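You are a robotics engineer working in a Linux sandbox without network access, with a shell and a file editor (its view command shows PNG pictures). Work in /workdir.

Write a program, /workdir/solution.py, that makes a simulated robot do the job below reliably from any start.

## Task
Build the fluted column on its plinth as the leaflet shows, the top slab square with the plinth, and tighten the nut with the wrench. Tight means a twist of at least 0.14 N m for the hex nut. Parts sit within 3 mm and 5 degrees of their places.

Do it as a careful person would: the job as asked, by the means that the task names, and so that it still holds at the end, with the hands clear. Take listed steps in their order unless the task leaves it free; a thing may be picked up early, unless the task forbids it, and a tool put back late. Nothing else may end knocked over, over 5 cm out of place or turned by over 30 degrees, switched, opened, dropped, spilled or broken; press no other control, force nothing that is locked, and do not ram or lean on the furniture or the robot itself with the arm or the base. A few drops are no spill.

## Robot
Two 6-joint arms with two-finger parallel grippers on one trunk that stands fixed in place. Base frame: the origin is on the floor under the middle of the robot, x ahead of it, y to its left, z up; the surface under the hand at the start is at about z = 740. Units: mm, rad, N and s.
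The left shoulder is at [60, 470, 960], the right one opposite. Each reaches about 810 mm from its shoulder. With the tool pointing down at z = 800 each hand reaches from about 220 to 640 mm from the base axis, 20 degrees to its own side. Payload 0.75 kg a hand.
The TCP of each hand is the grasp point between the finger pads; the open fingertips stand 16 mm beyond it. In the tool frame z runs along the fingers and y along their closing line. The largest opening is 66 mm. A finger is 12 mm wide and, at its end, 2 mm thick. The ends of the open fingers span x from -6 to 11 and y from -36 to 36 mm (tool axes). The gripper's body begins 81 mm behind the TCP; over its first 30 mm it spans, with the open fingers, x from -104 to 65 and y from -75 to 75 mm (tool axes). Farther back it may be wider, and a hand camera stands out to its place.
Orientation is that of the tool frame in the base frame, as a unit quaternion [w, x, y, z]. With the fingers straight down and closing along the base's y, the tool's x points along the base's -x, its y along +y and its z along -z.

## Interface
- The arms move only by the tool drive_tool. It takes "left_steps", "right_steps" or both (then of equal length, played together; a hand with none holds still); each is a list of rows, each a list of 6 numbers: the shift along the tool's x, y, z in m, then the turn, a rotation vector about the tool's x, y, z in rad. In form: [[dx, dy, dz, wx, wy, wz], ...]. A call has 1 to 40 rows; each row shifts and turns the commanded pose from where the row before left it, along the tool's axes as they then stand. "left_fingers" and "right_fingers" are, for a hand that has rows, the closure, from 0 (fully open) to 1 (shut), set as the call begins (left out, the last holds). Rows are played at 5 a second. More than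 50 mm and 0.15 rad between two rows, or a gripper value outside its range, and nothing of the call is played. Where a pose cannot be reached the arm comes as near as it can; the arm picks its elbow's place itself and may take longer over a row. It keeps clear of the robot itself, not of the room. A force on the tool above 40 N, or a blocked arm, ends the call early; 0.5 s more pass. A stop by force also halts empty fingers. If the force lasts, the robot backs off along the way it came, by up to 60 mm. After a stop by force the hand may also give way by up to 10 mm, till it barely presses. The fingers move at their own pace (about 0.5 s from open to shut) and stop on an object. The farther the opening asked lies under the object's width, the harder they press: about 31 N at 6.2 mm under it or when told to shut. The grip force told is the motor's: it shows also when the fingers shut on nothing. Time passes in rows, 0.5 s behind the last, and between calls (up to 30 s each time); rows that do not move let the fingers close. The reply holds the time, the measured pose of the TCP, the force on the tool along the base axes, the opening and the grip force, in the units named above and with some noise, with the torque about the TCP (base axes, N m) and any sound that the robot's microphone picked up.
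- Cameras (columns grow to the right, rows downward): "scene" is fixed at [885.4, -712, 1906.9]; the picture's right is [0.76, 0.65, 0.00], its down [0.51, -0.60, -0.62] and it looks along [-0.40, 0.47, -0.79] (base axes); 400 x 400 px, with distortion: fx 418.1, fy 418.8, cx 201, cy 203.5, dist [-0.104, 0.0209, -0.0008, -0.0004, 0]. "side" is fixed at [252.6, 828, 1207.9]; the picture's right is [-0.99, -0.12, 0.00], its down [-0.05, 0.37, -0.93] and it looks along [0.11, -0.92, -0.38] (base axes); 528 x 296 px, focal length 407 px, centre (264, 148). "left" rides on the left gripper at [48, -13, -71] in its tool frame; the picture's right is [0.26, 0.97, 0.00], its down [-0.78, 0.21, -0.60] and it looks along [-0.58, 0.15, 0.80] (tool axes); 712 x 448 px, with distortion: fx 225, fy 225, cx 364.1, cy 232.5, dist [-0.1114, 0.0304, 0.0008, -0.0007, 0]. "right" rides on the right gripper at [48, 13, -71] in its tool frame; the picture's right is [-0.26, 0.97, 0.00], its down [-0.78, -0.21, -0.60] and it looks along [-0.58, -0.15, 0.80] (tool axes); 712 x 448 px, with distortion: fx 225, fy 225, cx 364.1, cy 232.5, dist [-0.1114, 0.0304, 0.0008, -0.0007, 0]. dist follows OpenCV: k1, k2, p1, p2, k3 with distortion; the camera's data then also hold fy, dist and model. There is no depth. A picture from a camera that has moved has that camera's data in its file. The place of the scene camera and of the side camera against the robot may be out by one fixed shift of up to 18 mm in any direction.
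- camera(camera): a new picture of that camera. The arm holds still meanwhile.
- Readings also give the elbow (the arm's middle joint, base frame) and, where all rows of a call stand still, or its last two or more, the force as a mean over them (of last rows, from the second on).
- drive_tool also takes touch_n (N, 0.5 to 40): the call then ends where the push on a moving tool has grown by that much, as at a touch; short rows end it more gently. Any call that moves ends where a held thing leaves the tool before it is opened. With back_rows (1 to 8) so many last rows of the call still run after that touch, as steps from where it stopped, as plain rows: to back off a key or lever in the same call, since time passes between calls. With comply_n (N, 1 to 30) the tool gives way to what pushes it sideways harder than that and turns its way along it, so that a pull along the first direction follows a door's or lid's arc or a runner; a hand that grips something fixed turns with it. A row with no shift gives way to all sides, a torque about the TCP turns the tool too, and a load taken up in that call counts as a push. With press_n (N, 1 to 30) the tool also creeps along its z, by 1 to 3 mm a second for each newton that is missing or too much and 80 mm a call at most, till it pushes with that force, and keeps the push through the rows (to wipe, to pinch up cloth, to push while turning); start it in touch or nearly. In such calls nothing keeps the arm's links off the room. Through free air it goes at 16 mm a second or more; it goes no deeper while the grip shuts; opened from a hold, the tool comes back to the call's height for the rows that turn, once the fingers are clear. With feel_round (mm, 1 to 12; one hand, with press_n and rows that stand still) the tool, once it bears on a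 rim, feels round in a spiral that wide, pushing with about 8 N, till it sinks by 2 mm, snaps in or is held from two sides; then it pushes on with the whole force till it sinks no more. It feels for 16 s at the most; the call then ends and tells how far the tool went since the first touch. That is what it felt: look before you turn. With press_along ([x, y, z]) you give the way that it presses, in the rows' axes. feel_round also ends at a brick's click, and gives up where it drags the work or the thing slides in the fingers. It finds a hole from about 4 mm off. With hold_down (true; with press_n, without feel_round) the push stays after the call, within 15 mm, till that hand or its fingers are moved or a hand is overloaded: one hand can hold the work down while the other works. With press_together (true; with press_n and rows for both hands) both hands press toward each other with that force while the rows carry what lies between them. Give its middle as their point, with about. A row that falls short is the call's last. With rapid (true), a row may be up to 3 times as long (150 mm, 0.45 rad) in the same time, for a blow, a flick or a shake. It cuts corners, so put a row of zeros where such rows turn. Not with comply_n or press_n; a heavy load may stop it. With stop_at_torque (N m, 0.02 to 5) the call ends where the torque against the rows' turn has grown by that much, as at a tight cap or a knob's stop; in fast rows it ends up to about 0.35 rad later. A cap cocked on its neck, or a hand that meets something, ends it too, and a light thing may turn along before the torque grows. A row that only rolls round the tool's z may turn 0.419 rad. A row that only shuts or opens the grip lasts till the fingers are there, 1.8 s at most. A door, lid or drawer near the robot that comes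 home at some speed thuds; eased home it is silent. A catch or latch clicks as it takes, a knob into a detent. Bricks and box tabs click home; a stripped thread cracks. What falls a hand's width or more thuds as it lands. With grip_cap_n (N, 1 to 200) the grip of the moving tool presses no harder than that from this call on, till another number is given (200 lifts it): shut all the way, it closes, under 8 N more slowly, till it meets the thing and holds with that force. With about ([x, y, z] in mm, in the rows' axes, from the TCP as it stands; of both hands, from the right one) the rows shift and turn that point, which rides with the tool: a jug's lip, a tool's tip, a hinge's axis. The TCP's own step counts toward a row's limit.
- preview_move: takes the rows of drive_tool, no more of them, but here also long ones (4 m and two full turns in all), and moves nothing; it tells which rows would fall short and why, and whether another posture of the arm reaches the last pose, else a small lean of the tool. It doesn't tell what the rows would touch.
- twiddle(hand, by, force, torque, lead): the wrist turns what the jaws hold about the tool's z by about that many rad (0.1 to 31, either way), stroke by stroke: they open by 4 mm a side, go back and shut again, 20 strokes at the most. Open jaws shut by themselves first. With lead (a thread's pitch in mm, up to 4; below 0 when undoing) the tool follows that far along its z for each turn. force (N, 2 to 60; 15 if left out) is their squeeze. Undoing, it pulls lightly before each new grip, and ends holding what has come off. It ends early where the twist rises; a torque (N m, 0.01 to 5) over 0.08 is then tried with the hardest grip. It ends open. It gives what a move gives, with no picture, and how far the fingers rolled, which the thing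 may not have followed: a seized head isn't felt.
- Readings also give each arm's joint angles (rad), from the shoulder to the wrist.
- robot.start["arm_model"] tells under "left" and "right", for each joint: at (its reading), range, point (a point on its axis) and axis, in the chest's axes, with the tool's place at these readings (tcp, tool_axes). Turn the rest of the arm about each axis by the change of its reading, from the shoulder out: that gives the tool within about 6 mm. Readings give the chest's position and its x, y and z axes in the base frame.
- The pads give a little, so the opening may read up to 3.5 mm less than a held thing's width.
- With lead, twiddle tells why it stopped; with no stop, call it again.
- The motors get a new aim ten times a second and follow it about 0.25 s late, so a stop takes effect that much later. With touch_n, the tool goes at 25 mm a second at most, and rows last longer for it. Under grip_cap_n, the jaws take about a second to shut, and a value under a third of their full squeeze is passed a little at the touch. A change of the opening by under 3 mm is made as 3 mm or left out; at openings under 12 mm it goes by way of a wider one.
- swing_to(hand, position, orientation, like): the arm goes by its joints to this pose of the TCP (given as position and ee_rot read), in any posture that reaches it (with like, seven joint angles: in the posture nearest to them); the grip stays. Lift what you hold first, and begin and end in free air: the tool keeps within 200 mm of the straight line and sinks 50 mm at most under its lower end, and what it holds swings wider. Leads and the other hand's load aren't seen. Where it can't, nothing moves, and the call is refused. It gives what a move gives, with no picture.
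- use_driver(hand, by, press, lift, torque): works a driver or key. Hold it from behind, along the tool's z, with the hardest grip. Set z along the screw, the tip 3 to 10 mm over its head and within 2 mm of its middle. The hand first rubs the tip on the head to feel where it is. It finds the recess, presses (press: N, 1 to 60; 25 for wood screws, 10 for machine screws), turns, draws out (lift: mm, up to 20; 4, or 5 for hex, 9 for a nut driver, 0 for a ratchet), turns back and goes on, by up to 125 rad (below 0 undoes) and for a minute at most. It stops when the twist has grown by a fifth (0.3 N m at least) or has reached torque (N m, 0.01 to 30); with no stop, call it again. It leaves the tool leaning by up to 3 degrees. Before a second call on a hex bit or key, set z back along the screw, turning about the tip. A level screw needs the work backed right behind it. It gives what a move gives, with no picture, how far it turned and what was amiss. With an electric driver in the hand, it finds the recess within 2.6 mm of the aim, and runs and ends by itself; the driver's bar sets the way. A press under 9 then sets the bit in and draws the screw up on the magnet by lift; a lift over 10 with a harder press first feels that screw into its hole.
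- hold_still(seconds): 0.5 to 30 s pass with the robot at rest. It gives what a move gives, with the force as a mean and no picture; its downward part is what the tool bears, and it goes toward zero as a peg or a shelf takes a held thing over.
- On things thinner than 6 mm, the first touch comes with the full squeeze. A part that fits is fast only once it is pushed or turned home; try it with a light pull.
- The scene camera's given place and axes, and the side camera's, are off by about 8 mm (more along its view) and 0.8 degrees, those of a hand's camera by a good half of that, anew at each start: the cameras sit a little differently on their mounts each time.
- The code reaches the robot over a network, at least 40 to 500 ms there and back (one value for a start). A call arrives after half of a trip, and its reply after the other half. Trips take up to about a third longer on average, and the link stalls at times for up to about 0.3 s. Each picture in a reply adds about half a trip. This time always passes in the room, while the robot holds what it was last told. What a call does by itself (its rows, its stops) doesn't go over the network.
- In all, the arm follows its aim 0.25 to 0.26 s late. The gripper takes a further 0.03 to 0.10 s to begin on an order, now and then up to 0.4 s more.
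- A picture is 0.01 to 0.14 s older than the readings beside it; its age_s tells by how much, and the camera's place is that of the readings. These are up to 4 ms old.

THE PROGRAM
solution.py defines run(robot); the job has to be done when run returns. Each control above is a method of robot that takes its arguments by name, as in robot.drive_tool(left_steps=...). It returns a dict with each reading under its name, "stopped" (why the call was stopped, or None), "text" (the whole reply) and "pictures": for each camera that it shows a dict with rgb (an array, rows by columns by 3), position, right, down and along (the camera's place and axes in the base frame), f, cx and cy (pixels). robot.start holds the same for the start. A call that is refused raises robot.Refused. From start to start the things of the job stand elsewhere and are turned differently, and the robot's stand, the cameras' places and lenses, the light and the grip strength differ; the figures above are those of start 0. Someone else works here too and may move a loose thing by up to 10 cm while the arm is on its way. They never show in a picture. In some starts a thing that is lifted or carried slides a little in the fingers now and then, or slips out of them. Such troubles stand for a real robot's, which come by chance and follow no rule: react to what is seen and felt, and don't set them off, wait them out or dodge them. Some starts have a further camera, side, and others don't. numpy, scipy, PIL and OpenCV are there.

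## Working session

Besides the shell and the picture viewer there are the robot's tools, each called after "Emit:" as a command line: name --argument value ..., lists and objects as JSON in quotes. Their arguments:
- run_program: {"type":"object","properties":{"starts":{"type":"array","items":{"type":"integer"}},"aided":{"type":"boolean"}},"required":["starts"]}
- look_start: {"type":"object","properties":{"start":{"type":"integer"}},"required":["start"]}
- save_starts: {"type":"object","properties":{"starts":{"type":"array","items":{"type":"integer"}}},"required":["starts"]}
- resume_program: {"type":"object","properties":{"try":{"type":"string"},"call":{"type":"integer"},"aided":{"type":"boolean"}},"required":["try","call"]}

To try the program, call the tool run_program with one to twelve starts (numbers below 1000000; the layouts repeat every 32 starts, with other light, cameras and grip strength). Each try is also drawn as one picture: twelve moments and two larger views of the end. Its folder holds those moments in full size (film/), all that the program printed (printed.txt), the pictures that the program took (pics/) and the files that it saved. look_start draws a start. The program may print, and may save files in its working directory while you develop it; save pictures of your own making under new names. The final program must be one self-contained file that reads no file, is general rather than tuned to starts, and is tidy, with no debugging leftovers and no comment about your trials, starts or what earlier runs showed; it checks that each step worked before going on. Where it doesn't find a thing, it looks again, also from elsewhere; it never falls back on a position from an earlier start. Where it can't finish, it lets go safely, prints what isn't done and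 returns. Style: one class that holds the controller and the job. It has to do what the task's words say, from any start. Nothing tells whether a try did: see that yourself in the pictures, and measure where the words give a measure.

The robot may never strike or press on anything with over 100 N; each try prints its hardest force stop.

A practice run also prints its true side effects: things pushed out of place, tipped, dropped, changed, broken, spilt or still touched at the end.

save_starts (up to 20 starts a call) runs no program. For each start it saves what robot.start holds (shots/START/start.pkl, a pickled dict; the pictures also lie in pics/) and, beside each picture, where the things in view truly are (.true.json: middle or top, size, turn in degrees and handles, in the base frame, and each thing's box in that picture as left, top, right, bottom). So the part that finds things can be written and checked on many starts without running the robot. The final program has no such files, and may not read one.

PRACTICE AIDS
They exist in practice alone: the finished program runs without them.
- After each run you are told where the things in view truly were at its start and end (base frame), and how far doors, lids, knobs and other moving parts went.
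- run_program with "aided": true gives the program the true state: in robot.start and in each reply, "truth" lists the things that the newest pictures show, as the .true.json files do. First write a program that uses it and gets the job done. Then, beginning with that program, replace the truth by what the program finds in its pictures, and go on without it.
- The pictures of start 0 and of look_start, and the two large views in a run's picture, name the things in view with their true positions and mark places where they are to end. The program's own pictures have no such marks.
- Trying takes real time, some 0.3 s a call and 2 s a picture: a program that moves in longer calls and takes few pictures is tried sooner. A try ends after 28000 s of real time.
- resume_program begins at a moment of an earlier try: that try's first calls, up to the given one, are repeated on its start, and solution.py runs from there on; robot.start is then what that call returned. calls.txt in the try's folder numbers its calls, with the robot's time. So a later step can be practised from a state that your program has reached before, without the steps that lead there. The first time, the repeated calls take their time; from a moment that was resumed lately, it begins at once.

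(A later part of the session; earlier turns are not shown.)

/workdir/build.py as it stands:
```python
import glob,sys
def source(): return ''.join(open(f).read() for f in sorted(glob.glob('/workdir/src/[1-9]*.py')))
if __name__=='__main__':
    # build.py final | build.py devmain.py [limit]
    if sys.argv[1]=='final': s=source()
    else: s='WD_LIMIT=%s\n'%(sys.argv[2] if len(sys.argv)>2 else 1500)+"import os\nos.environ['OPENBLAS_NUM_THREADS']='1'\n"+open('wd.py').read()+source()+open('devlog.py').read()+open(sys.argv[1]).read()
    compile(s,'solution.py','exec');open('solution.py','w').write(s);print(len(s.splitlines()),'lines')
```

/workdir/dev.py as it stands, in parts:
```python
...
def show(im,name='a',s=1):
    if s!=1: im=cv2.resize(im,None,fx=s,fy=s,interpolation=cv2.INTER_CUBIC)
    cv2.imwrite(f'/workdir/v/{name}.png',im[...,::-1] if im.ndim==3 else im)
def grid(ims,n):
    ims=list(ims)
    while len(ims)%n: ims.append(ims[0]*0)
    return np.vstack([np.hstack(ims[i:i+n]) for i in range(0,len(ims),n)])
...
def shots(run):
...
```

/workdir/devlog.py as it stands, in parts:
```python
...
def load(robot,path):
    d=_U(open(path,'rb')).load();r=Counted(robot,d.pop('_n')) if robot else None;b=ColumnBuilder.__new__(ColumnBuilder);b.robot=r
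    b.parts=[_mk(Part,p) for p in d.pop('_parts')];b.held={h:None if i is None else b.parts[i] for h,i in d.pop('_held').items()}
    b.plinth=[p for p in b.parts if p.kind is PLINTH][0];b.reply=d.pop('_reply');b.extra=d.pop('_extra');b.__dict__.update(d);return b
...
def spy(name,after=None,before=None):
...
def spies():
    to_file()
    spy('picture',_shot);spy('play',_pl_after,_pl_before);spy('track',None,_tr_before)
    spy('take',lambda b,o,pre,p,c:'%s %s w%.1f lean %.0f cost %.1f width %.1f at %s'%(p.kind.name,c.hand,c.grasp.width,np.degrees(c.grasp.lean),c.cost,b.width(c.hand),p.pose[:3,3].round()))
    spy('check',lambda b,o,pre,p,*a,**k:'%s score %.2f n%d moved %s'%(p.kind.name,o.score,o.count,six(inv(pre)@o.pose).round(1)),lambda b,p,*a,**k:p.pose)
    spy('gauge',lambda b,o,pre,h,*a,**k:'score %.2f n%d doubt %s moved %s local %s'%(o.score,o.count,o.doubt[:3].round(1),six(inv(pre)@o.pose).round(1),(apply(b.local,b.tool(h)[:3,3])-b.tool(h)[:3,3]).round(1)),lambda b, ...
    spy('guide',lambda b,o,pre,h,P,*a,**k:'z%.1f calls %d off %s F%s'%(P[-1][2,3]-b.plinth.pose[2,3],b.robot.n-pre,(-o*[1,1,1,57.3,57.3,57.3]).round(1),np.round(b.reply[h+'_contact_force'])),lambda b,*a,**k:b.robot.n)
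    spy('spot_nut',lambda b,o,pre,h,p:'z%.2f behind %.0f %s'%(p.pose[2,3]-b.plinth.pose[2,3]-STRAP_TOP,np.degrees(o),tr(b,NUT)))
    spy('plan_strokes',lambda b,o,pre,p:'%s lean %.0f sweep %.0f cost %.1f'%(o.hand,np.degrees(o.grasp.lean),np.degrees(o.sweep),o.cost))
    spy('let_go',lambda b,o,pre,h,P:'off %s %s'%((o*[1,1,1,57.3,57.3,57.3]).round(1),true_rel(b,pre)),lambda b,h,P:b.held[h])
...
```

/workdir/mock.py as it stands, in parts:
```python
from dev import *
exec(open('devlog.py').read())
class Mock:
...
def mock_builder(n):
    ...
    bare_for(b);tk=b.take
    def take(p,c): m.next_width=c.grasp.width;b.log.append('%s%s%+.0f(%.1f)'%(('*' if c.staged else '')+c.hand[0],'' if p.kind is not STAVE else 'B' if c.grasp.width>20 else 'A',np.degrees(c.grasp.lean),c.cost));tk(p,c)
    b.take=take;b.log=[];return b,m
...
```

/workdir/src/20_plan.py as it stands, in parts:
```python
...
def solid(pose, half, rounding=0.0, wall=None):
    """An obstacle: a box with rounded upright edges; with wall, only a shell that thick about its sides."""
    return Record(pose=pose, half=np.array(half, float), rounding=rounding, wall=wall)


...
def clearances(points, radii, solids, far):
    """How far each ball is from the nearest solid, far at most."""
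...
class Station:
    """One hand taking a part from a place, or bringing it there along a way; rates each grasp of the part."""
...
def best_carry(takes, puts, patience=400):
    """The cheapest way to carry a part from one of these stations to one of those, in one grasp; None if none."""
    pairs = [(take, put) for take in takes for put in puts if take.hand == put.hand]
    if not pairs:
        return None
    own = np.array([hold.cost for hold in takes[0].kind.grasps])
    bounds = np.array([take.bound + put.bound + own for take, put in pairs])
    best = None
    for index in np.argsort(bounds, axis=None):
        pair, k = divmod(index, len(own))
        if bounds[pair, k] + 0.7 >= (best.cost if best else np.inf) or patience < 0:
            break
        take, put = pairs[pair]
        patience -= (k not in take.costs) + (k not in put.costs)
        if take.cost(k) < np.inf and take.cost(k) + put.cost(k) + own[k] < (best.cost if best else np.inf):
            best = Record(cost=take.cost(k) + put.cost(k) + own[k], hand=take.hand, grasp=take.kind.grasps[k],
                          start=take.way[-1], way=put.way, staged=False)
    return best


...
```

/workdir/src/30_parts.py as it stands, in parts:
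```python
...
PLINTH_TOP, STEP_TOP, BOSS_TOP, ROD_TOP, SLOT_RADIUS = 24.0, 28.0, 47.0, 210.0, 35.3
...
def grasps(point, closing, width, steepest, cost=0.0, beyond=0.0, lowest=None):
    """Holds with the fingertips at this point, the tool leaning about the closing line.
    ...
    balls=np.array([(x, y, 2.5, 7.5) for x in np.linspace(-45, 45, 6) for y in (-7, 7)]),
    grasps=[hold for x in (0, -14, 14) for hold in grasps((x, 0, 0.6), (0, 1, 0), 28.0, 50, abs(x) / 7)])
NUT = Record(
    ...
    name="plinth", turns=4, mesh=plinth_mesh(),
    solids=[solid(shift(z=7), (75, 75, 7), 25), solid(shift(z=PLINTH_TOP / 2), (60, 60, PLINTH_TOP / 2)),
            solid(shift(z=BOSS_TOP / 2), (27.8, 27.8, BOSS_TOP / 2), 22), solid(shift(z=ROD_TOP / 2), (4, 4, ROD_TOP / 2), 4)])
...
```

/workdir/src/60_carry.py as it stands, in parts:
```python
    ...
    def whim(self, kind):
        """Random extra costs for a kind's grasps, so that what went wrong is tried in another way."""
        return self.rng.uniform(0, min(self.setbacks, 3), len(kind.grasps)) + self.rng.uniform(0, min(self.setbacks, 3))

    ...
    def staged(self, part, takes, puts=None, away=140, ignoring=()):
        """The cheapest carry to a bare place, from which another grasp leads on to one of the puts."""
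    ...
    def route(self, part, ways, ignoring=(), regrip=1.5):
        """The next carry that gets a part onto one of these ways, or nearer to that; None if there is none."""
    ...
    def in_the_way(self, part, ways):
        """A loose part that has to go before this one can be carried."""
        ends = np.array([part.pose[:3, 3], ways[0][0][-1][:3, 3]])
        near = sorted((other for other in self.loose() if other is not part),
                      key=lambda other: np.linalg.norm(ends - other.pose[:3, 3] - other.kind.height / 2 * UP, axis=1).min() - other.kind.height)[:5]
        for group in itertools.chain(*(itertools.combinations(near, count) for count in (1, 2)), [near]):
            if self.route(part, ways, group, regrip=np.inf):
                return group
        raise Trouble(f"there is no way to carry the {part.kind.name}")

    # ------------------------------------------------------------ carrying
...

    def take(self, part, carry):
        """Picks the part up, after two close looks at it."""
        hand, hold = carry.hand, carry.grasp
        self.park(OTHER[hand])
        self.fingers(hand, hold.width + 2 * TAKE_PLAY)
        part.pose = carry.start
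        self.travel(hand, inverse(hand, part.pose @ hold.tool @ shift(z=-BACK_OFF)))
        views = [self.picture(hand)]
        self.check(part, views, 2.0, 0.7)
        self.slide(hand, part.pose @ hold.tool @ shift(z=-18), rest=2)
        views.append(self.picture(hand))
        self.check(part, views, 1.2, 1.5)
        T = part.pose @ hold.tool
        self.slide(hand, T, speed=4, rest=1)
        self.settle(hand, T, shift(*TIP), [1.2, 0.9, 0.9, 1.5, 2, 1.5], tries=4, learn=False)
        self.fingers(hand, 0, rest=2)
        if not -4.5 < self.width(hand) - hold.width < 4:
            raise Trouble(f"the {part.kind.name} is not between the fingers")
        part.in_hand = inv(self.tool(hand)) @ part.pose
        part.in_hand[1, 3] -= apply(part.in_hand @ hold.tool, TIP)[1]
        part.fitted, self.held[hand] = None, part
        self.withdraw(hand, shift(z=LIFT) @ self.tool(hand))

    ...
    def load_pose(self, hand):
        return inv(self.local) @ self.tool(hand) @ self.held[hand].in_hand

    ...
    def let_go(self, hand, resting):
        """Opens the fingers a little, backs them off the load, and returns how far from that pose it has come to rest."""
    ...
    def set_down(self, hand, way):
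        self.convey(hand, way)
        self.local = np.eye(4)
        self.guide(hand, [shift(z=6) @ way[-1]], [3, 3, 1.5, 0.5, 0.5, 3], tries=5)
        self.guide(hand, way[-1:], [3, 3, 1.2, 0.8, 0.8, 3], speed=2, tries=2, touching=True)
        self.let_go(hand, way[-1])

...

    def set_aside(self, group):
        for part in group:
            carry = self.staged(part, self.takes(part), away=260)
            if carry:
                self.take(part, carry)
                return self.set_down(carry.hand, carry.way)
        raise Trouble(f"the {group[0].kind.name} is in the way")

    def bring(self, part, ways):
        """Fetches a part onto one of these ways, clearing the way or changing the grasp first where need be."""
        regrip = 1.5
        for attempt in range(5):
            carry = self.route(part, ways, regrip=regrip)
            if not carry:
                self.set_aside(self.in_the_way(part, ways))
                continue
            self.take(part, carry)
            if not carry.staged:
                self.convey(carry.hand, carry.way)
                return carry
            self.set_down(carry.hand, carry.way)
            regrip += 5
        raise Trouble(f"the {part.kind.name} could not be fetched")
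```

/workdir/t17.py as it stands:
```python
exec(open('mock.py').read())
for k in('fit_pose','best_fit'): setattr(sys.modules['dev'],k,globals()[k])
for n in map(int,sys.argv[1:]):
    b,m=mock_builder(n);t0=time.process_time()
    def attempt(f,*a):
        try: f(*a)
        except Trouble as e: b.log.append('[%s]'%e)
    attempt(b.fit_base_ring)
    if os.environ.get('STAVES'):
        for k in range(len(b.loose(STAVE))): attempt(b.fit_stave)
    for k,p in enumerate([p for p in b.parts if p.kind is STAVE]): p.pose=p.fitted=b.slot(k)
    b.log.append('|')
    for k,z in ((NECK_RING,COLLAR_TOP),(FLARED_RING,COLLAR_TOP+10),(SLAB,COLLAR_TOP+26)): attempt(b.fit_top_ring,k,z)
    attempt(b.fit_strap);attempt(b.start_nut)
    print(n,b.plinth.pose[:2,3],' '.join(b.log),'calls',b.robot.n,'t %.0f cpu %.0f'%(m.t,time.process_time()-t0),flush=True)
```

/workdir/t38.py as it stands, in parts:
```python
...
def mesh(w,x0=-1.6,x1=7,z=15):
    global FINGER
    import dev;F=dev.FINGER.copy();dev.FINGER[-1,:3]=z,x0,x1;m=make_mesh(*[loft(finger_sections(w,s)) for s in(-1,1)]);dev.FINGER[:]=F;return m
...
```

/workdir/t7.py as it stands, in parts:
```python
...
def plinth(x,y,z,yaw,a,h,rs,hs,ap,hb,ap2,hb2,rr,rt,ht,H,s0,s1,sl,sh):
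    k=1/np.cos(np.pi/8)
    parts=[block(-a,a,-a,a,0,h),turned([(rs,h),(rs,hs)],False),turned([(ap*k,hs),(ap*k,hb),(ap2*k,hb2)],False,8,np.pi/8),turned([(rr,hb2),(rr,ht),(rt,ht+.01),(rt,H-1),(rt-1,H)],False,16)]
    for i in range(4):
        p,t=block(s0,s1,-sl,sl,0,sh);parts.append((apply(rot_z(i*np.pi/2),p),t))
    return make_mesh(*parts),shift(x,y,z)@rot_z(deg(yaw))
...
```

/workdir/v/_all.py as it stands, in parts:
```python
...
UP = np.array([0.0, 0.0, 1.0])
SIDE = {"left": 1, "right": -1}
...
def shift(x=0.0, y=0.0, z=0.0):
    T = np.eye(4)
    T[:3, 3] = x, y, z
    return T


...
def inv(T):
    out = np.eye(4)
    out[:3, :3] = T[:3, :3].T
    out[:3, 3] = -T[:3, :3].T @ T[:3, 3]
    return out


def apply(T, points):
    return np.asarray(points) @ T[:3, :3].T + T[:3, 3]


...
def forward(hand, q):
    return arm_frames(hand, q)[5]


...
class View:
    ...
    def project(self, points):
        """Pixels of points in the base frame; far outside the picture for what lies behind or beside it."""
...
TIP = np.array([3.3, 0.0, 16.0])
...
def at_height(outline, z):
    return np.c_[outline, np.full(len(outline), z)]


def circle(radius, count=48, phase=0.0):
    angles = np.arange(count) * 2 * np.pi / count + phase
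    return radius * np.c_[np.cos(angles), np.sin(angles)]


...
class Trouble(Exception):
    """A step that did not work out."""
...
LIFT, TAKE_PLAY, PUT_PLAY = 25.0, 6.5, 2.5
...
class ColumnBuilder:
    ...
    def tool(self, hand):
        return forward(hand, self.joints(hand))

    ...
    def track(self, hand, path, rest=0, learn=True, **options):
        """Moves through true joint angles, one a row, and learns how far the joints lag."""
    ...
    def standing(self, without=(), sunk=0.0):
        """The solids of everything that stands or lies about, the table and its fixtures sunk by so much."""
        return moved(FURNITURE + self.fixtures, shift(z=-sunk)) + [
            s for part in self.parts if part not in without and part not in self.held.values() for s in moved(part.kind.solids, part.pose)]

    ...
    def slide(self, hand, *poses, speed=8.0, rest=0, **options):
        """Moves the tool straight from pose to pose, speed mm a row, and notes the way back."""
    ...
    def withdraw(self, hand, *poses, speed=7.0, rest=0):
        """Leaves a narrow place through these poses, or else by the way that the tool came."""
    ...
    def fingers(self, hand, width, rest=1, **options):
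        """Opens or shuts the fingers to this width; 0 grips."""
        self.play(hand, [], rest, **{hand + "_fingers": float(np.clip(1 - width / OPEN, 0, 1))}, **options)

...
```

View /workdir/v/a.png

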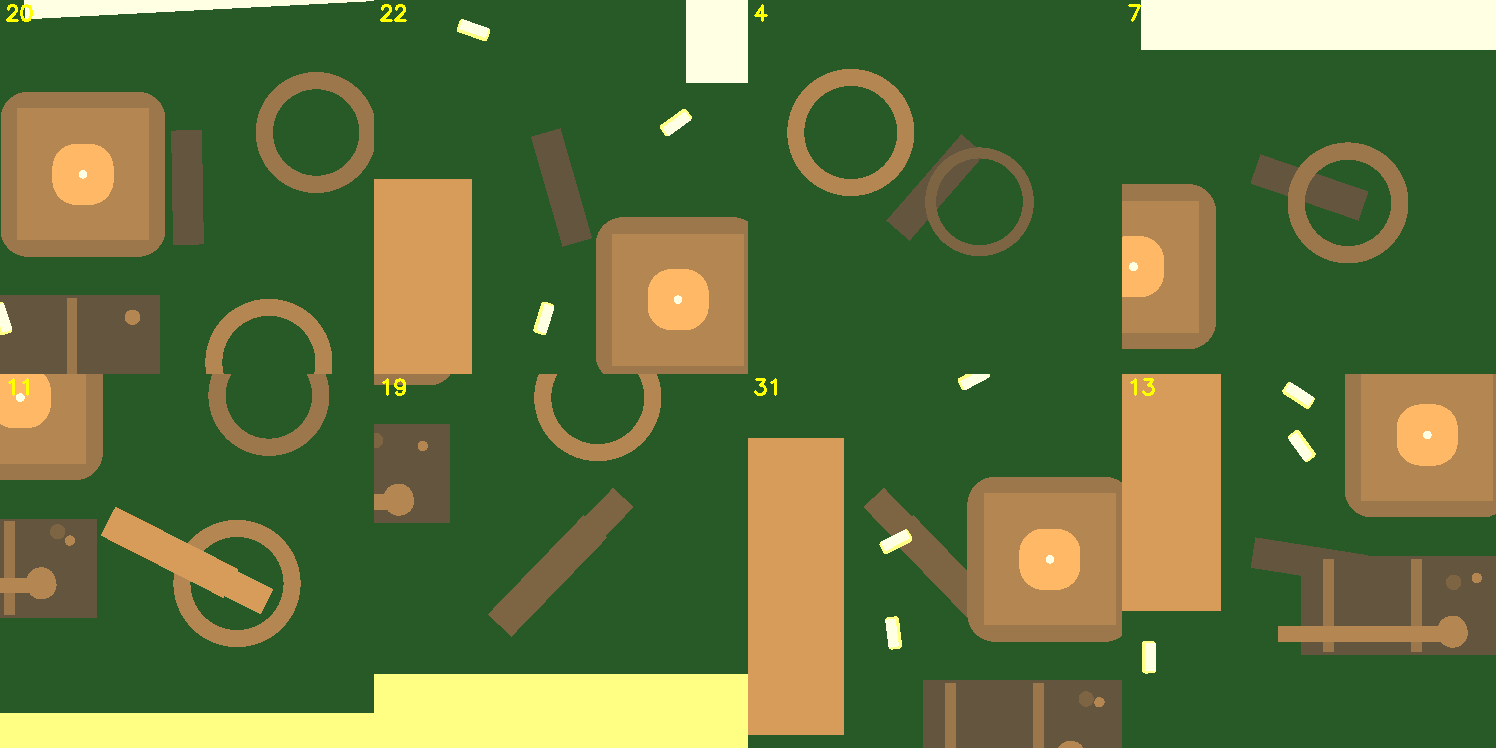

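```bash
cd /workdir && python3 - <<'E'
def sub(f,a,b,n=1):
    s=open(f).read();assert s.count(a)>=1,(f,a);open(f,'w').write(s.replace(a,b) if n==0 else s.replace(a,b,n))
P='src/30_parts.py'
sub(P,"solids=[solid(shift(z=7), (75, 75, 7), 25), solid(shift(z=PLINTH_TOP / 2), (60, 60, PLINTH_TOP / 2)),","solids=[solid(shift(z=7.5), (75, 52, 7.5)), solid(shift(z=7.5), (52, 75, 7.5)), solid(shift(z=12), (60, 60, PLINTH_TOP - 12)),")
sub(P,"28.0, 50, abs(x) / 7)])","28.0, 50, abs(x) / 7)],\n    tugs=[hold for x in (-47, -36, 36, 47) for hold in grasps((x, 0, 0.6), (0, 1, 0), 28.0, 50)])")
sub('src/20_plan.py',"start=take.way[-1], way=put.way, staged=False)","play=take.play, start=take.way[-1], way=put.way, staged=False)")
K='src/60_carry.py'
sub(K,'''    def take(self, part, carry):
        """Picks the part up, after two close looks at it."""''','''    def take(self, part, carry, lift=LIFT):
        """Picks the part up, after two close looks at it."""''')
sub(K,"self.fingers(hand, hold.width + 2 * TAKE_PLAY)","self.fingers(hand, hold.width + 2 * carry.play)")
sub(K,"self.withdraw(hand, shift(z=LIFT) @ self.tool(hand))","self.withdraw(hand, shift(z=lift) @ self.tool(hand))")
sub(K,'''        for group in itertools.chain(*(itertools.combinations(near, count) for count in (1, 2)), [near]):
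            if self.route(part, ways, group, regrip=np.inf):
                return group
        raise Trouble(f"there is no way to carry the {part.kind.name}")
''','''        groups = itertools.chain(*(itertools.combinations(near, count) for count in (1, 2)), [near])
        if self.route(part, ways, near, regrip=np.inf):
            return next((group for group in groups if self.route(part, ways, group, regrip=np.inf)), near)
        return []
''')
sub(K,'''        """A loose part that has to go before this one can be carried."""''','''        """The loose parts that have to go before this one can be carried; none if that would not help."""''')
sub(K,'''    def set_aside(self, group):
        for part in group:
            carry = self.staged(part, self.takes(part), away=260)
            if carry:
                self.take(part, carry)
                return self.set_down(carry.hand, carry.way)
        raise Trouble(f"the {group[0].kind.name} is in the way")
''','''    def set_aside(self, group):
        """Carries one of these parts to a bare place; False if none of them can be carried."""
        for part in group:
            carry = self.staged(part, self.takes(part), away=260)
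            if carry:
                self.take(part, carry)
                self.set_down(carry.hand, carry.way)
                return True
        return False

    def tug_clear(self, part):
        """Drags a part that is hemmed in, by whatever of it the fingers can reach, to where there is more room."""
        ends, balls = Record(grasps=getattr(part.kind, "tugs", [])), part.kind.balls
        around, solids = self.standing([part])[1:], self.standing([part], sunk=4)
        takes = [Station(hand, ends, [part.pose], solids, 3.0, self.whim(ends)) for hand in SIDE if ends.grasps]
        puts = []
        for step, length in itertools.product(at_height(circle(1, 16), 0), (45, 80)):
            way = [shift(*step * length * share) @ part.pose for share in np.linspace(0, 1, 6)]
            room = np.array([clearances(apply(pose, balls[:, :3]), balls[:, 3], around, 60).min() for pose in way])
            tall = clearances(apply(way[-1], part.kind.mesh.middle) + 120 * UP, 0.0, around, 110)
            if takes and room.min() > min(room[0], 5) - 0.5 and room[-1] > 18:
                puts += [Station(hand, ends, way, solids, 3.0, 60 / room[-1] + 300 / max(tall, 1) + length / 50) for hand in SIDE]
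        carry = best_carry(takes, puts)
        if not carry:
            raise Trouble(f"there is no way to carry the {part.kind.name}")
        self.take(part, carry, lift=2)
        self.local = np.eye(4)
        self.slide(carry.hand, shift(*(carry.way[-1] - carry.start)[:3, 3]) @ self.tool(carry.hand), speed=5, learn=False)
        self.let_go(carry.hand, self.load_pose(carry.hand))
''')
sub(K,'''                self.set_aside(self.in_the_way(part, ways))
                continue
''','''                if not self.set_aside(self.in_the_way(part, ways)):
                    self.tug_clear(part)
                continue
''')
sub('mock.py',"def take(p,c): m.next_width","def take(p,c,**k): m.next_width")
sub('mock.py',"c.cost));tk(p,c)","c.cost));tk(p,c,**k)")
sub('devlog.py',"spy('take',lambda b,o,pre,p,c:","spy('take',lambda b,o,pre,p,c,**k:")
E
python3 t17.py 20 22 4 7 8 19 && python3 build.py x11.py 2400
```

```text
20 [ 465. -110.] r-30(5.4) | r-20(3.1) r-10(2.6) r+10(2.6) r-40(9.3) r-20(2.9) r-20(3.0) calls 129 t 230 cpu 2
22 [515.  40.] l-30(8.5) | r-40(4.1) r-40(3.8) r-50(4.2) [there is no way to carry the strap] *l-20(9.1) l-30(4.8) calls 118 t 214 cpu 5
4 [565. -60.] r-30(5.5) | r-30(4.0) r-30(3.7) r-40(3.9) r-50(4.0) r-30(8.0) calls 116 t 202 cpu 3
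7 [415. -10.] r-30(5.3) | r-20(3.3) r-20(2.7) r-30(2.6) r-20(3.0) r-30(3.7) calls 116 t 207 cpu 1
8 [465.  40.] r-30(5.5) | r-30(3.7) r-40(3.4) r-40(3.1) l-30(2.9) l-20(6.2) calls 119 t 210 cpu 1
19 [515. -10.] r-30(5.4) | r-30(3.7) r-30(3.5) r-40(3.1) l-50(6.2) [there is no way to carry the nut] calls 99 t 174 cpu 2
1782 lines
```

Emit:
resume_program --try "011_start52" --call 263 --aided true

```text
start 52: the program ran to its end; ended at 841 s after 265 calls; force stops 0; side effects: column nut is still touched; picture: runs/012_start52/film.png
truly, at the start (base frame, mm): fluted stave middle [591.0, 68.0, 821.0], turned 159.0 degrees; fluted stave middle [334.0, -36.0, 826.0], turned 108.0 degrees; fluted stave middle [400.0, 23.0, 821.0], turned 83.0 degrees; fluted stave middle [390.0, 250.0, 821.0], turned -142.0 degrees; fluted stave middle [275.0, 111.0, 821.0], turned -29.0 degrees; fluted stave middle [554.0, 13.0, 821.0], turned -48.0 degrees; fluted stave middle [460.0, 34.0, 821.0], turned 92.0 degrees; fluted stave middle [682.0, 131.0, 821.0], turned -131.0 degrees; base ring middle [294.0, -279.0, 750.0], turned -73.0 degrees; thin neck ring middle [317.0, -439.0, 745.0], turned 93.0 degrees; flared ring middle [503.0, -322.0, 748.0], turned 39.0 degrees; square top slab middle [480.0, -526.0, 747.0], turned -39.0 degrees; steel strap middle [453.0, -205.0, 742.0], turned 1.0 degrees; hex nut middle [335.0, -155.0, 760.0], turned -90.0 degrees; spanner middle [285.0, -60.0, 759.0], turned -90.0 degrees; column plinth middle [465.0, -110.0, 845.0], turned -90.0 degrees
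truly, at the end (base frame, mm): fluted stave middle [440.0, -80.0, 850.0], turned 135.0 degrees; fluted stave middle [490.0, -130.0, 853.0], turned -45.0 degrees; fluted stave middle [465.0, -70.0, 850.0], turned 90.0 degrees; fluted stave middle [440.0, -131.0, 853.0], turned -135.0 degrees; fluted stave middle [465.0, -140.0, 853.0], turned -89.0 degrees; fluted stave middle [500.0, -105.0, 852.0], turned 0.0 degrees; fluted stave middle [490.0, -80.0, 850.0], turned 45.0 degrees; fluted stave middle [430.0, -106.0, 852.0], turned -180.0 degrees; base ring middle [465.0, -109.0, 777.0], turned 66.0 degrees; thin neck ring middle [465.0, -103.0, 901.0], turned -86.0 degrees; flared ring middle [464.0, -102.0, 913.0], turned -23.0 degrees; square top slab middle [464.0, -102.0, 928.0], turned 91.0 degrees; steel strap middle [465.0, -101.0, 938.0], turned 92.0 degrees; hex nut middle [465.0, -101.0, 946.0], turned -42.0 degrees; column plinth middle [465.0, -105.0, 847.0], turned -90.0 degrees; spanner middle [285.0, -60.0, 759.0], turned -90.0 degrees
Traceback (most recent call last):
  File "solution.py", line 1780, in run
    nut=[p for p in b.parts if p.kind is NUT][0];b.run_nut_down(nut);save(b);spanner_test(b,nut)
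                                                 ~~~~~~~~~~~~~~^^^^^
  File "solution.py", line 1610, in run_nut_down
    self.swivel(hand, axis, hold, at, stop, sink)
    ~~~~~~~~~~~^^^^^^^^^^^^^^^^^^^^^^^^^^^^^^^^^^
  File "solution.py", line 1080, in swivel
    self.track(hand, list(path), rest, learn=False, **options)
    ~~~~~~~~~~^^^^^^^^^^^^^^^^^^^^^^^^^^^^^^^^^^^^^^^^^^^^^^^^
  File "solution.py", line 1695, in g
    o=f(b,*a,**k)
  File "solution.py", line 987, in track
    self.play(hand, commands, rest, **options)
    ~~~~~~~~~^^^^^^^^^^^^^^^^^^^^^^^^^^^^^^^^^
  File "solution.py", line 1695, in g
    o=f(b,*a,**k)
  File "solution.py", line 966, in play
    raise Trouble(f"the {hand} arm was stopped: {self.reply['stopped'] or 'out of reach'}")
<run_path>.Trouble: the right arm was stopped: stopped in row 6 (right hand): the held thing left the tool; the commanded pose is now the measured one
```

```bash
cd /workdir; cat runs/012_start52/log.txt | cut -c1-170 | head -170; ls runs/012_start52
```

```text
 269   381s check   neck ring score 0.76 n197 moved [ 0.1 -1.7  1.3  0.1  0.1 -0.7]
 271   383s check   neck ring score 0.73 n409 moved [ 0.2 -0.2  0.3  0.1  0.1 -0.2]
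 274   388s take    neck ring right w10.0 lean 20 cost 3.4 width 9.0 at [ 317. -437.  739.]
 278   396s gauge   score 0.68 n177 doubt [0.2 0.2 0.5] moved [-0.4 -2.1 -2.4  2.3  3.6  3.4] local [-0.1  1.6  0.4]
 281   400s guide   z197.0 calls 3 off [-0.3  0.3  1.1  0.2 -0.  -0.3] F[-5. -4. -2.]
 286   405s guide   z192.0 calls 5 off [ 0.4 -0.2  0.2  0.1 -0.   0.5] F[-6. -6. -2.]
 287   410s guide   z184.0 calls 1 off [-0.9 -0.7  0.1  0.1 -0.1 -0.1] F[8. 9. 0.]
 290   414s let_go  off [-0.2  0.1 -0.7 -0.1 -0.   0.2] TRUE [  0.  -1. 158.] r1.0 az-90 yaw -87.0 tilt 0
   staves [(35.4, 0), (36.1, 0), (35.0, 0), (36.1, 0), (36.0, 0), (36.0, 0), (35.4, 0), (35.1, 0)] T[  0.   0. 105.] y-90.0 t0
 294   419s check   flared ring score 0.68 n232 moved [-0.4 -0.5  0.9 -0.   0.1 -0.1]
 296   421s check   flared ring score 0.66 n480 moved [-0.1  0.   0.1 -0.1  0.1  0.1]
 299   426s take    flared ring right w15.7 lean -20 cost 2.6 width 14.7 at [ 503. -322.  739.]
 303   432s gauge   score 0.55 n240 doubt [0.2 0.1 0.2] moved [ 0.5  0.5 -0.2 -0.1  0.4 -0.5] local [0.9 1.8 0.3]
 308   438s guide   z197.0 calls 5 off [-0.9  0.2 -0.7  0.1  0.2  0.6] F[ 6.  6. -0.]
 311   442s guide   z192.0 calls 3 off [ 0.5 -0.1  0.4 -0.3  0.2  0.7] F[ 7.  6. -1.]
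 313   448s guide   z184.0 calls 2 off [-1.1  0.1  0.5 -0.2  0.1  0.1] F[8. 9. 1.]
 316   451s let_go  off [ 0.3 -0.5 -1.4 -0.4  1.   0.1] TRUE [  0.   0. 171.] r0.0 az0 yaw -24.0 tilt 0
   staves [(34.7, 0), (36.1, 0), (35.0, 0), (36.1, 0), (36.0, 0), (36.0, 0), (35.4, 0), (35.1, 0)] T[  0.   0. 105.] y-90.0 t0
 320   458s check   top slab score 0.83 n242 moved [-0.5 -0.9  1.9  0.1  0.1 -0.2]
 322   460s check   top slab score 0.81 n510 moved [-0.1 -0.   0.1  0.1  0.1  0. ]
 327   467s take    top slab right w17.9 lean 10 cost 2.6 width 17.5 at [ 478. -527.  739.]
 331   475s gauge   score 0.70 n233 doubt [0.1 0.1 0.2] moved [ 0.1 -0.4  0.2  0.1  0.1  0.2] local [0.1 1.3 1.3]
 334   479s guide   z197.0 calls 3 off [-0.2  0.6  0.3  0.  -0.   0.2] F[-5. -5. -2.]
 335   480s guide   z192.0 calls 1 off [0.5 0.3 0.8 0.1 0.  0.3] F[10. 10.  2.]
 338   486s guide   z184.0 calls 3 off [-1.2 -1.2 -1.  -0.4  0.   0.2] F[6. 7. 1.]
 341   490s let_go  off [ 0.3 -0.5 -1.  -0.2 -0.5  0.4] TRUE [ -1.  -1. 186.] r1.4 az-135 yaw 91.0 tilt 0
   staves [(34.7, 0), (36.1, 0), (35.0, 0), (36.1, 0), (36.0, 0), (35.0, 0), (34.7, 0), (35.1, 0)] T[  0.   0. 105.] y-90.0 t0
 345   500s check   strap score 0.80 n60 moved [ 1.1  1.7  0.2 -0.  -0.  -0.1]
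 347   501s check   strap score 0.76 n133 moved [-0.  -0.3  0.2 -0.  -0.   0.1]
 350   506s take    strap right w28.0 lean -40 cost 9.7 width 27.4 at [ 455. -203.  739.]
 354   512s let_go  off [ 0.1 -1.2 -1.2  0.1 -0.1  0.9] TRUE [ -10. -138.    2.] r138.4 az-94 yaw 2.0 tilt 0
 358   520s check   strap score 0.91 n124 moved [ 0.8 -0.3  0.6 -0.  -0.  -0.2]
 360   522s check   strap score 0.88 n266 moved [ 0.1 -0.1  0.1  0.   0.   0. ]
 363   527s take    strap right w28.0 lean 10 cost 3.7 width 27.6 at [ 456. -248.  738.]
 368   540s gauge   score 0.75 n132 doubt [0.1 0.1 0.3] moved [-0.1  0.3 -0.1 -0.6  0.   0. ] local [-0.1  0.6 -0.8]
 371   543s guide   z212.5 calls 3 off [ 0.3 -0.1  0.  -0.   0.3 -0.1] F[-1. -0. -5.]
 372   545s guide   z204.5 calls 1 off [-0.6  0.8 -0.7 -0.2  0.1 -0.1] F[3. 1. 2.]
 373   545s gauge   score 0.76 n122 doubt [0.1 0.1 0.3] moved [ 0.1 -0.  -0.  -0.4  0.   0. ] local [-0.   0.9 -0.5]
 374   547s guide   z194.8 calls 1 off [ 0.1  0.1  0.6 -0.1 -0.1  0. ] F[11.  8. -0.]
 377   551s let_go  off [ 0.5  0.3  3.2  0.  -0.9  0.2] TRUE [  0.   0. 195.] r0.0 az0 yaw 90.0 tilt 0
   staves [(34.7, 0), (36.1, 0), (35.0, 0), (36.1, 0), (36.0, 0), (35.0, 0), (34.7, 0), (35.1, 0)] T[  0.   0. 105.] y-90.0 t0
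 381   558s check   strap score 0.73 n110 moved [ 1.4  1.  -1.1  0.   0.   0.1]
 383   560s check   strap score 0.74 n233 moved [ 0.8 -0.  -1.1  0.  -0.1 -0. ]
 386   565s take    strap right w28.0 lean -30 cost 2.5 width 27.6 at [ 467. -109.  932.]
 389   567s gauge   score 0.65 n132 doubt [0.2 0.2 0.2] moved [ 1.2  0.3 -0.8  0.2 -0.1 -0.3] local [-1.7  2.3 -0.5]
 396   574s guide   z212.5 calls 7 off [-0.4  0.2 -0.4  0.   0.   0.3] F[ 9.  5. -0.]
 397   576s guide   z204.5 calls 1 off [-0.5 -0.5 -1.   0.1  0.2 -0. ] F[1. 0. 2.]
 398   576s gauge   score 0.68 n122 doubt [0.2 0.2 0.3] moved [ 0.1 -0.  -0.  -0.4 -0.2  0.1] local [-1.5  2.2 -0. ]
 399   578s guide   z194.8 calls 1 off [-0.3 -0.3 -0.1 -0.2  0.   0.1] F[3. 0. 2.]
 402   582s let_go  off [-0.9 -0.1  0.9 -0.2  0.5  0.1] TRUE [ -1.  -1. 195.] r1.4 az-135 yaw 90.0 tilt 0
   staves [(34.7, 0), (35.4, 0), (35.0, 0), (36.1, 0), (36.0, 0), (35.0, 0), (34.7, 0), (36.1, 0)] T[  0.   0. 105.] y-90.0 t0
 406   590s check   nut score 0.78 n39 moved [-1.8  0.2  0.1  0.  -0.   0.7]
 408   592s check   nut score 0.74 n83 moved [-0.1 -0.4  0.8  0.   0.  -0.2]
 414   600s take    nut right w13.0 lean -20 cost 3.0 width 12.2 at [ 337. -153.  755.]
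 421   614s gauge   score 0.70 n54 doubt [0.3 0.4 0.2] moved [-0.3 -2.4  2.  -9.4  0.5  1.1] local [-1.6  1.9 -0.2]
 429   623s guide   z212.5 calls 8 off [-0.4 -0.2 -0.6 -0.  -0.   0.2] F[11.  7. -0.]
 430   625s guide   z205.3 calls 1 off [ 0.6 -0.6  2.7  0.2 -0.2 -0.1] F[4. 1. 5.]
 434   629s gauge   score 0.63 n51 doubt [0.3 0.4 0.3] moved [-0.2  1.3 -0.8  5.3 -1.4  1.7] local [-1.9  1.6 -0.2]
 438   638s let_go  off [-0.8  0.9 -0.   0.4  0.3 -0. ] TRUE [ -1.  -1. 208.] r1.4 az-135 yaw -47.0 tilt 0
   staves [(35.4, 0), (35.4, 0), (35.0, 0), (37.5, 0), (36.0, 0), (34.0, 0), (33.9, 0), (36.1, 0)] T[ -1.  -1. 105.] y-90.0 t0
 438   638s plan_strokes right lean 0 sweep 180 cost 4.7
 445   652s spot_nut z6.67 behind -4 T[ -1.  -1. 208.] y-47.0 t0
 453   671s spot_nut z5.67 behind -1 T[  0.  -1. 207.] y136.0 t0
 459   689s spot_nut z4.88 behind -1 T[ -1.  -1. 207.] y-44.0 t0
 467   709s spot_nut z3.83 behind -0 T[ -1.  -1. 206.] y136.0 t0
 475   729s spot_nut z3.32 behind -3 T[ -1.  -1. 206.] y-44.0 t0
 483   749s spot_nut z2.86 behind 1 T[  0.   0. 205.] y136.0 t0
 491   769s spot_nut z1.93 behind -0 T[  1.   0. 204.] y-44.0 t0
 499   789s spot_nut z1.39 behind 1 T[  0.   0. 204.] y136.0 t0
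 507   809s spot_nut z1.22 behind 2 T[  0.   0. 203.] y-42.0 t0
 515   820s spot_nut z1.51 behind 22 T[ -1.   0. 203.] y-52.0 t0
 523   832s spot_nut z1.51 behind 7 T[  0.   0. 203.] y-70.0 t0
   !! call 528 drive_tool stopped in row 6 (right hand): the held thing left the tool; the commanded pose is now the measured one []
cpu 11.802217326
calls.txt
ck_290.pkl
ck_316.pkl
ck_341.pkl
ck_377.pkl
ck_402.pkl
ck_438.pkl
film
film.png
log.txt
pics
printed.txt
shots.pkl
solution.py
track.pkl
```

View /workdir/runs/012_start52/film.png

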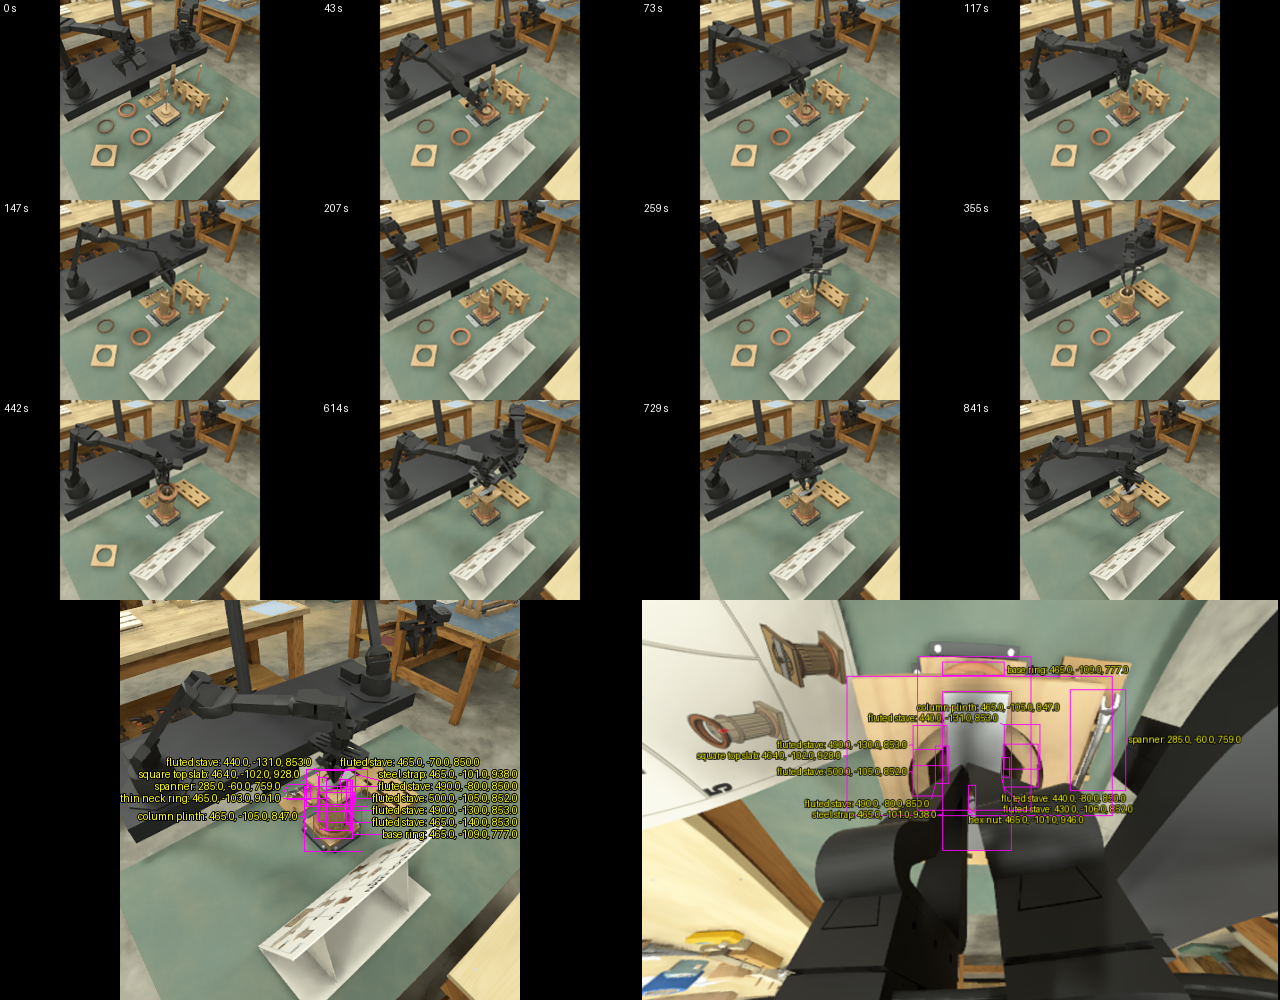

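```bash
cd /workdir && cat > t42.py <<'E'
from dev import *
exec(open('devlog.py').read())
T=pickle.load(open('runs/012_start52/track.pkl','rb'));b=load(None,'runs/012_start52/ck_438.pkl');P=b.plinth.pose
for t in T:
    if t['n']>=484:
        h=t['hand'];X=inv(P)@inv(b.local)@forward(h,t['q']+b.errors[h][:6]);tip=apply(X,TIP)
        print(t['n'],'%.1f'%(t['t']-t['t0']),len(t['commands']),t['opt'],'tip',tip.round(1),'yaw %.0f'%np.degrees(np.arctan2(X[1,1],X[0,1])),'w',t['w'],'F',np.round(t['F']),np.round(t['M'],2))
V=shots('012_start52');V=[v for v in V if v.n>=499]
ims=[]
for v in V:
    c=apply(P,[0,0,202]);u=v.project(c).astype(int);im=cv2.resize(v.rgb[u[1]-60:u[1]+60,u[0]-60:u[0]+60],None,fx=3,fy=3,interpolation=cv2.INTER_CUBIC);cv2.putText(im,str(v.n),(5,20),0,.7,(255,0,0),2);ims.append(im)
show(grid(ims,4))
E
python3 t42.py; tail -12 runs/012_start52/calls.txt | cut -c1-300
```

```text
484 1.9 4 {} tip [  4.4  -1.6 203.3] yaw -105 w 27.8 F [ 3.  4. -1.] [ 0.2  -0.11 -0.02]
485 1.0 1 {} tip [  3.5  -1.8 198.7] yaw -105 w 27.8 F [-1. -3.  1.] [ 0.05 -0.03  0.  ]
486 1.0 1 {} tip [  2.3  -2.3 199.3] yaw -105 w 27.8 F [ 9.  9. -0.] [ 0.03 -0.16  0.  ]
487 2.6 0 {'right_fingers': 1.0, 'grip_cap_n': 5.0} tip [  1.7  -1.1 200.2] yaw -104 w 12.9 F [ 6.  6. -0.] [ 0.11 -0.1   0.03]
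488 6.6 29 {} tip [  2.1   0.2 199.3] yaw 75 w 12.9 F [11. 14.  3.] [-0.19  0.11  0.03]
489 1.0 0 {'right_fingers': 0.5757575757575757, 'grip_cap_n': 200} tip [  4.7  -2.5 199.6] yaw 74 w 27.8 F [11. 10.  2.] [-0.08  0.15 -0.02]
490 6.2 25 {} tip [  6.4  -2.2 206.5] yaw -106 w 27.8 F [11. 10.  3.] [-0.1   0.14 -0.08]
492 2.1 5 {} tip [  6.3  -3.6 200.9] yaw -105 w 27.8 F [12. 11.  2.] [-0.17  0.1  -0.04]
493 1.0 1 {} tip [  6.   -3.3 201.1] yaw -105 w 27.8 F [ 3.  1. -2.] [ 0.02 -0.09 -0.01]
494 1.0 1 {} tip [  6.3  -2.6 203.7] yaw -105 w 27.8 F [-4. -4. -5.] [ 0.07 -0.17  0.01]
495 2.7 0 {'right_fingers': 1.0, 'grip_cap_n': 5.0} tip [  5.1  -1.2 204.5] yaw -105 w 12.7 F [-1. -2. -1.] [ 0.03 -0.08  0.  ]
496 6.6 29 {} tip [  3.3   0.9 203.3] yaw 75 w 12.7 F [-2.  2. -0.] [ 0.   -0.04  0.03]
497 0.9 0 {'right_fingers': 0.5757575757575757, 'grip_cap_n': 200} tip [  6.4  -2.4 203.5] yaw 75 w 27.6 F [-3. -2. -3.] [ 0.15 -0.09  0.05]
498 6.0 25 {} tip [  6.7  -2.1 205.4] yaw -105 w 27.6 F [-0. -0. -3.] [ 0.12 -0.09 -0.02]
500 2.0 4 {} tip [  6.8  -2.  201.1] yaw -104 w 27.6 F [12. 11.  4.] [-0.05  0.14 -0.04]
501 0.9 1 {} tip [  6.7  -1.4 202. ] yaw -104 w 27.6 F [-4. -4. -4.] [ 0.13 -0.09  0.03]
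502 1.0 1 {} tip [  6.8  -1.3 202.4] yaw -104 w 27.6 F [-3. -3. -4.] [ 0.15 -0.08  0.03]
503 2.0 0 {'right_fingers': 1.0, 'grip_cap_n': 5.0} tip [  7.   -0.4 202.5] yaw -104 w 12.9 F [10. 10.  2.] [-0.15  0.08 -0.02]
504 6.6 29 {} tip [  4.5   1.2 200.8] yaw 76 w 12.9 F [ 8. 12.  4.] [-0.22  0.18  0.02]
505 1.0 0 {'right_fingers': 0.5757575757575757, 'grip_cap_n': 200} tip [  8.4  -2.9 199.5] yaw 75 w 27.8 F [12. 12.  2.] [-0.1   0.16 -0.02]
506 6.0 25 {} tip [  8.2  -2.1 204.7] yaw -105 w 27.8 F [12. 12.  3.] [-0.05  0.11 -0.01]
508 1.9 4 {} tip [  8.4  -1.3 205. ] yaw -103 w 27.8 F [11. 11.  3.] [-0.16  0.1  -0.06]
509 1.0 1 {} tip [  9.4  -1.  206.7] yaw -103 w 27.8 F [-3. -4. -2.] [ 0.    0.04 -0.01]
510 1.0 1 {} tip [  9.1  -0.5 207.1] yaw -103 w 27.8 F [-2. -1. -2.] [-0.15  0.05 -0.02]
511 2.4 0 {'right_fingers': 1.0, 'grip_cap_n': 5.0} tip [ 11.6  -1.1 207.5] yaw -103 w 0.7 F [7. 6. 1.] [-0.1   0.12  0.  ]
512 2.5 6 {} tip [ 11.2  -3.7 207. ] yaw -135 w 0.0 F [-7. -9.  5.] [-0.05 -0.03  0.02]
513 1.0 0 {'right_fingers': 0.5757575757575757, 'grip_cap_n': 200} tip [  9.9   0.  201.6] yaw -135 w 28.1 F [-4. -4. -1.] [ 0.08 -0.16 -0.04]
514 1.3 2 {} tip [  7.1  -0.2 204.3] yaw -135 w 28.1 F [ 0. -1. -4.] [ 0.19 -0.08  0.03]
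516 3.6 12 {} tip [  7.   -1.6 200.5] yaw -113 w 28.1 F [12. 12.  3.] [-0.11  0.19 -0.07]
517 1.0 1 {} tip [  7.9  -0.5 200.8] yaw -112 w 28.1 F [-1. -1. -2.] [0.03 0.06 0.02]
518 1.1 1 {} tip [  8.2  -0.6 201.2] yaw -112 w 28.1 F [12. 11.  3.] [-0.12  0.19 -0.05]
519 2.7 0 {'right_fingers': 1.0, 'grip_cap_n': 5.0} tip [  8.2  -2.1 202. ] yaw -112 w 12.7 F [-1. -1.  1.] [-0.04 -0.09  0.  ]
520 1.8 5 {} tip [  7.3  -3.6 202.1] yaw -135 w 12.7 F [-13. -14.   0.] [ 0.08 -0.01  0.07]
521 0.9 0 {'right_fingers': 0.5757575757575757, 'grip_cap_n': 200} tip [  8.1  -1.8 201.5] yaw -135 w 27.6 F [-2. -2.  2.] [-0.2   0.12  0.01]
522 1.4 2 {} tip [  7.3  -0.8 205.2] yaw -135 w 27.6 F [-1. -1. -5.] [ 0.07 -0.17  0.04]
524 2.2 5 {} tip [  8.   -1.1 206. ] yaw -129 w 27.6 F [11. 10.  2.] [-0.11  0.18 -0.02]
525 1.0 1 {} tip [  9.2  -0.1 206. ] yaw -128 w 27.6 F [ 2.  2. -0.] [-0.05  0.14 -0.04]
526 1.0 1 {} tip [  9.1   0.2 204.6] yaw -128 w 27.6 F [11. 11.  3.] [-0.09  0.2  -0.01]
527 2.2 0 {'right_fingers': 1.0, 'grip_cap_n': 5.0} tip [  8.2  -1.6 205.2] yaw -128 w 12.9 F [-4. -5.  0.] [ 0.07 -0.13  0.02]
517 824.4 s drive_tool
518 825.5 s drive_tool
519 828.2 s drive_tool
520 830.0 s drive_tool
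521 830.9 s drive_tool
522 832.3 s drive_tool
523 832.4 s camera
524 834.5 s drive_tool
525 835.5 s drive_tool
526 836.5 s drive_tool
527 838.7 s drive_tool
528 840.8 s drive_tool
```

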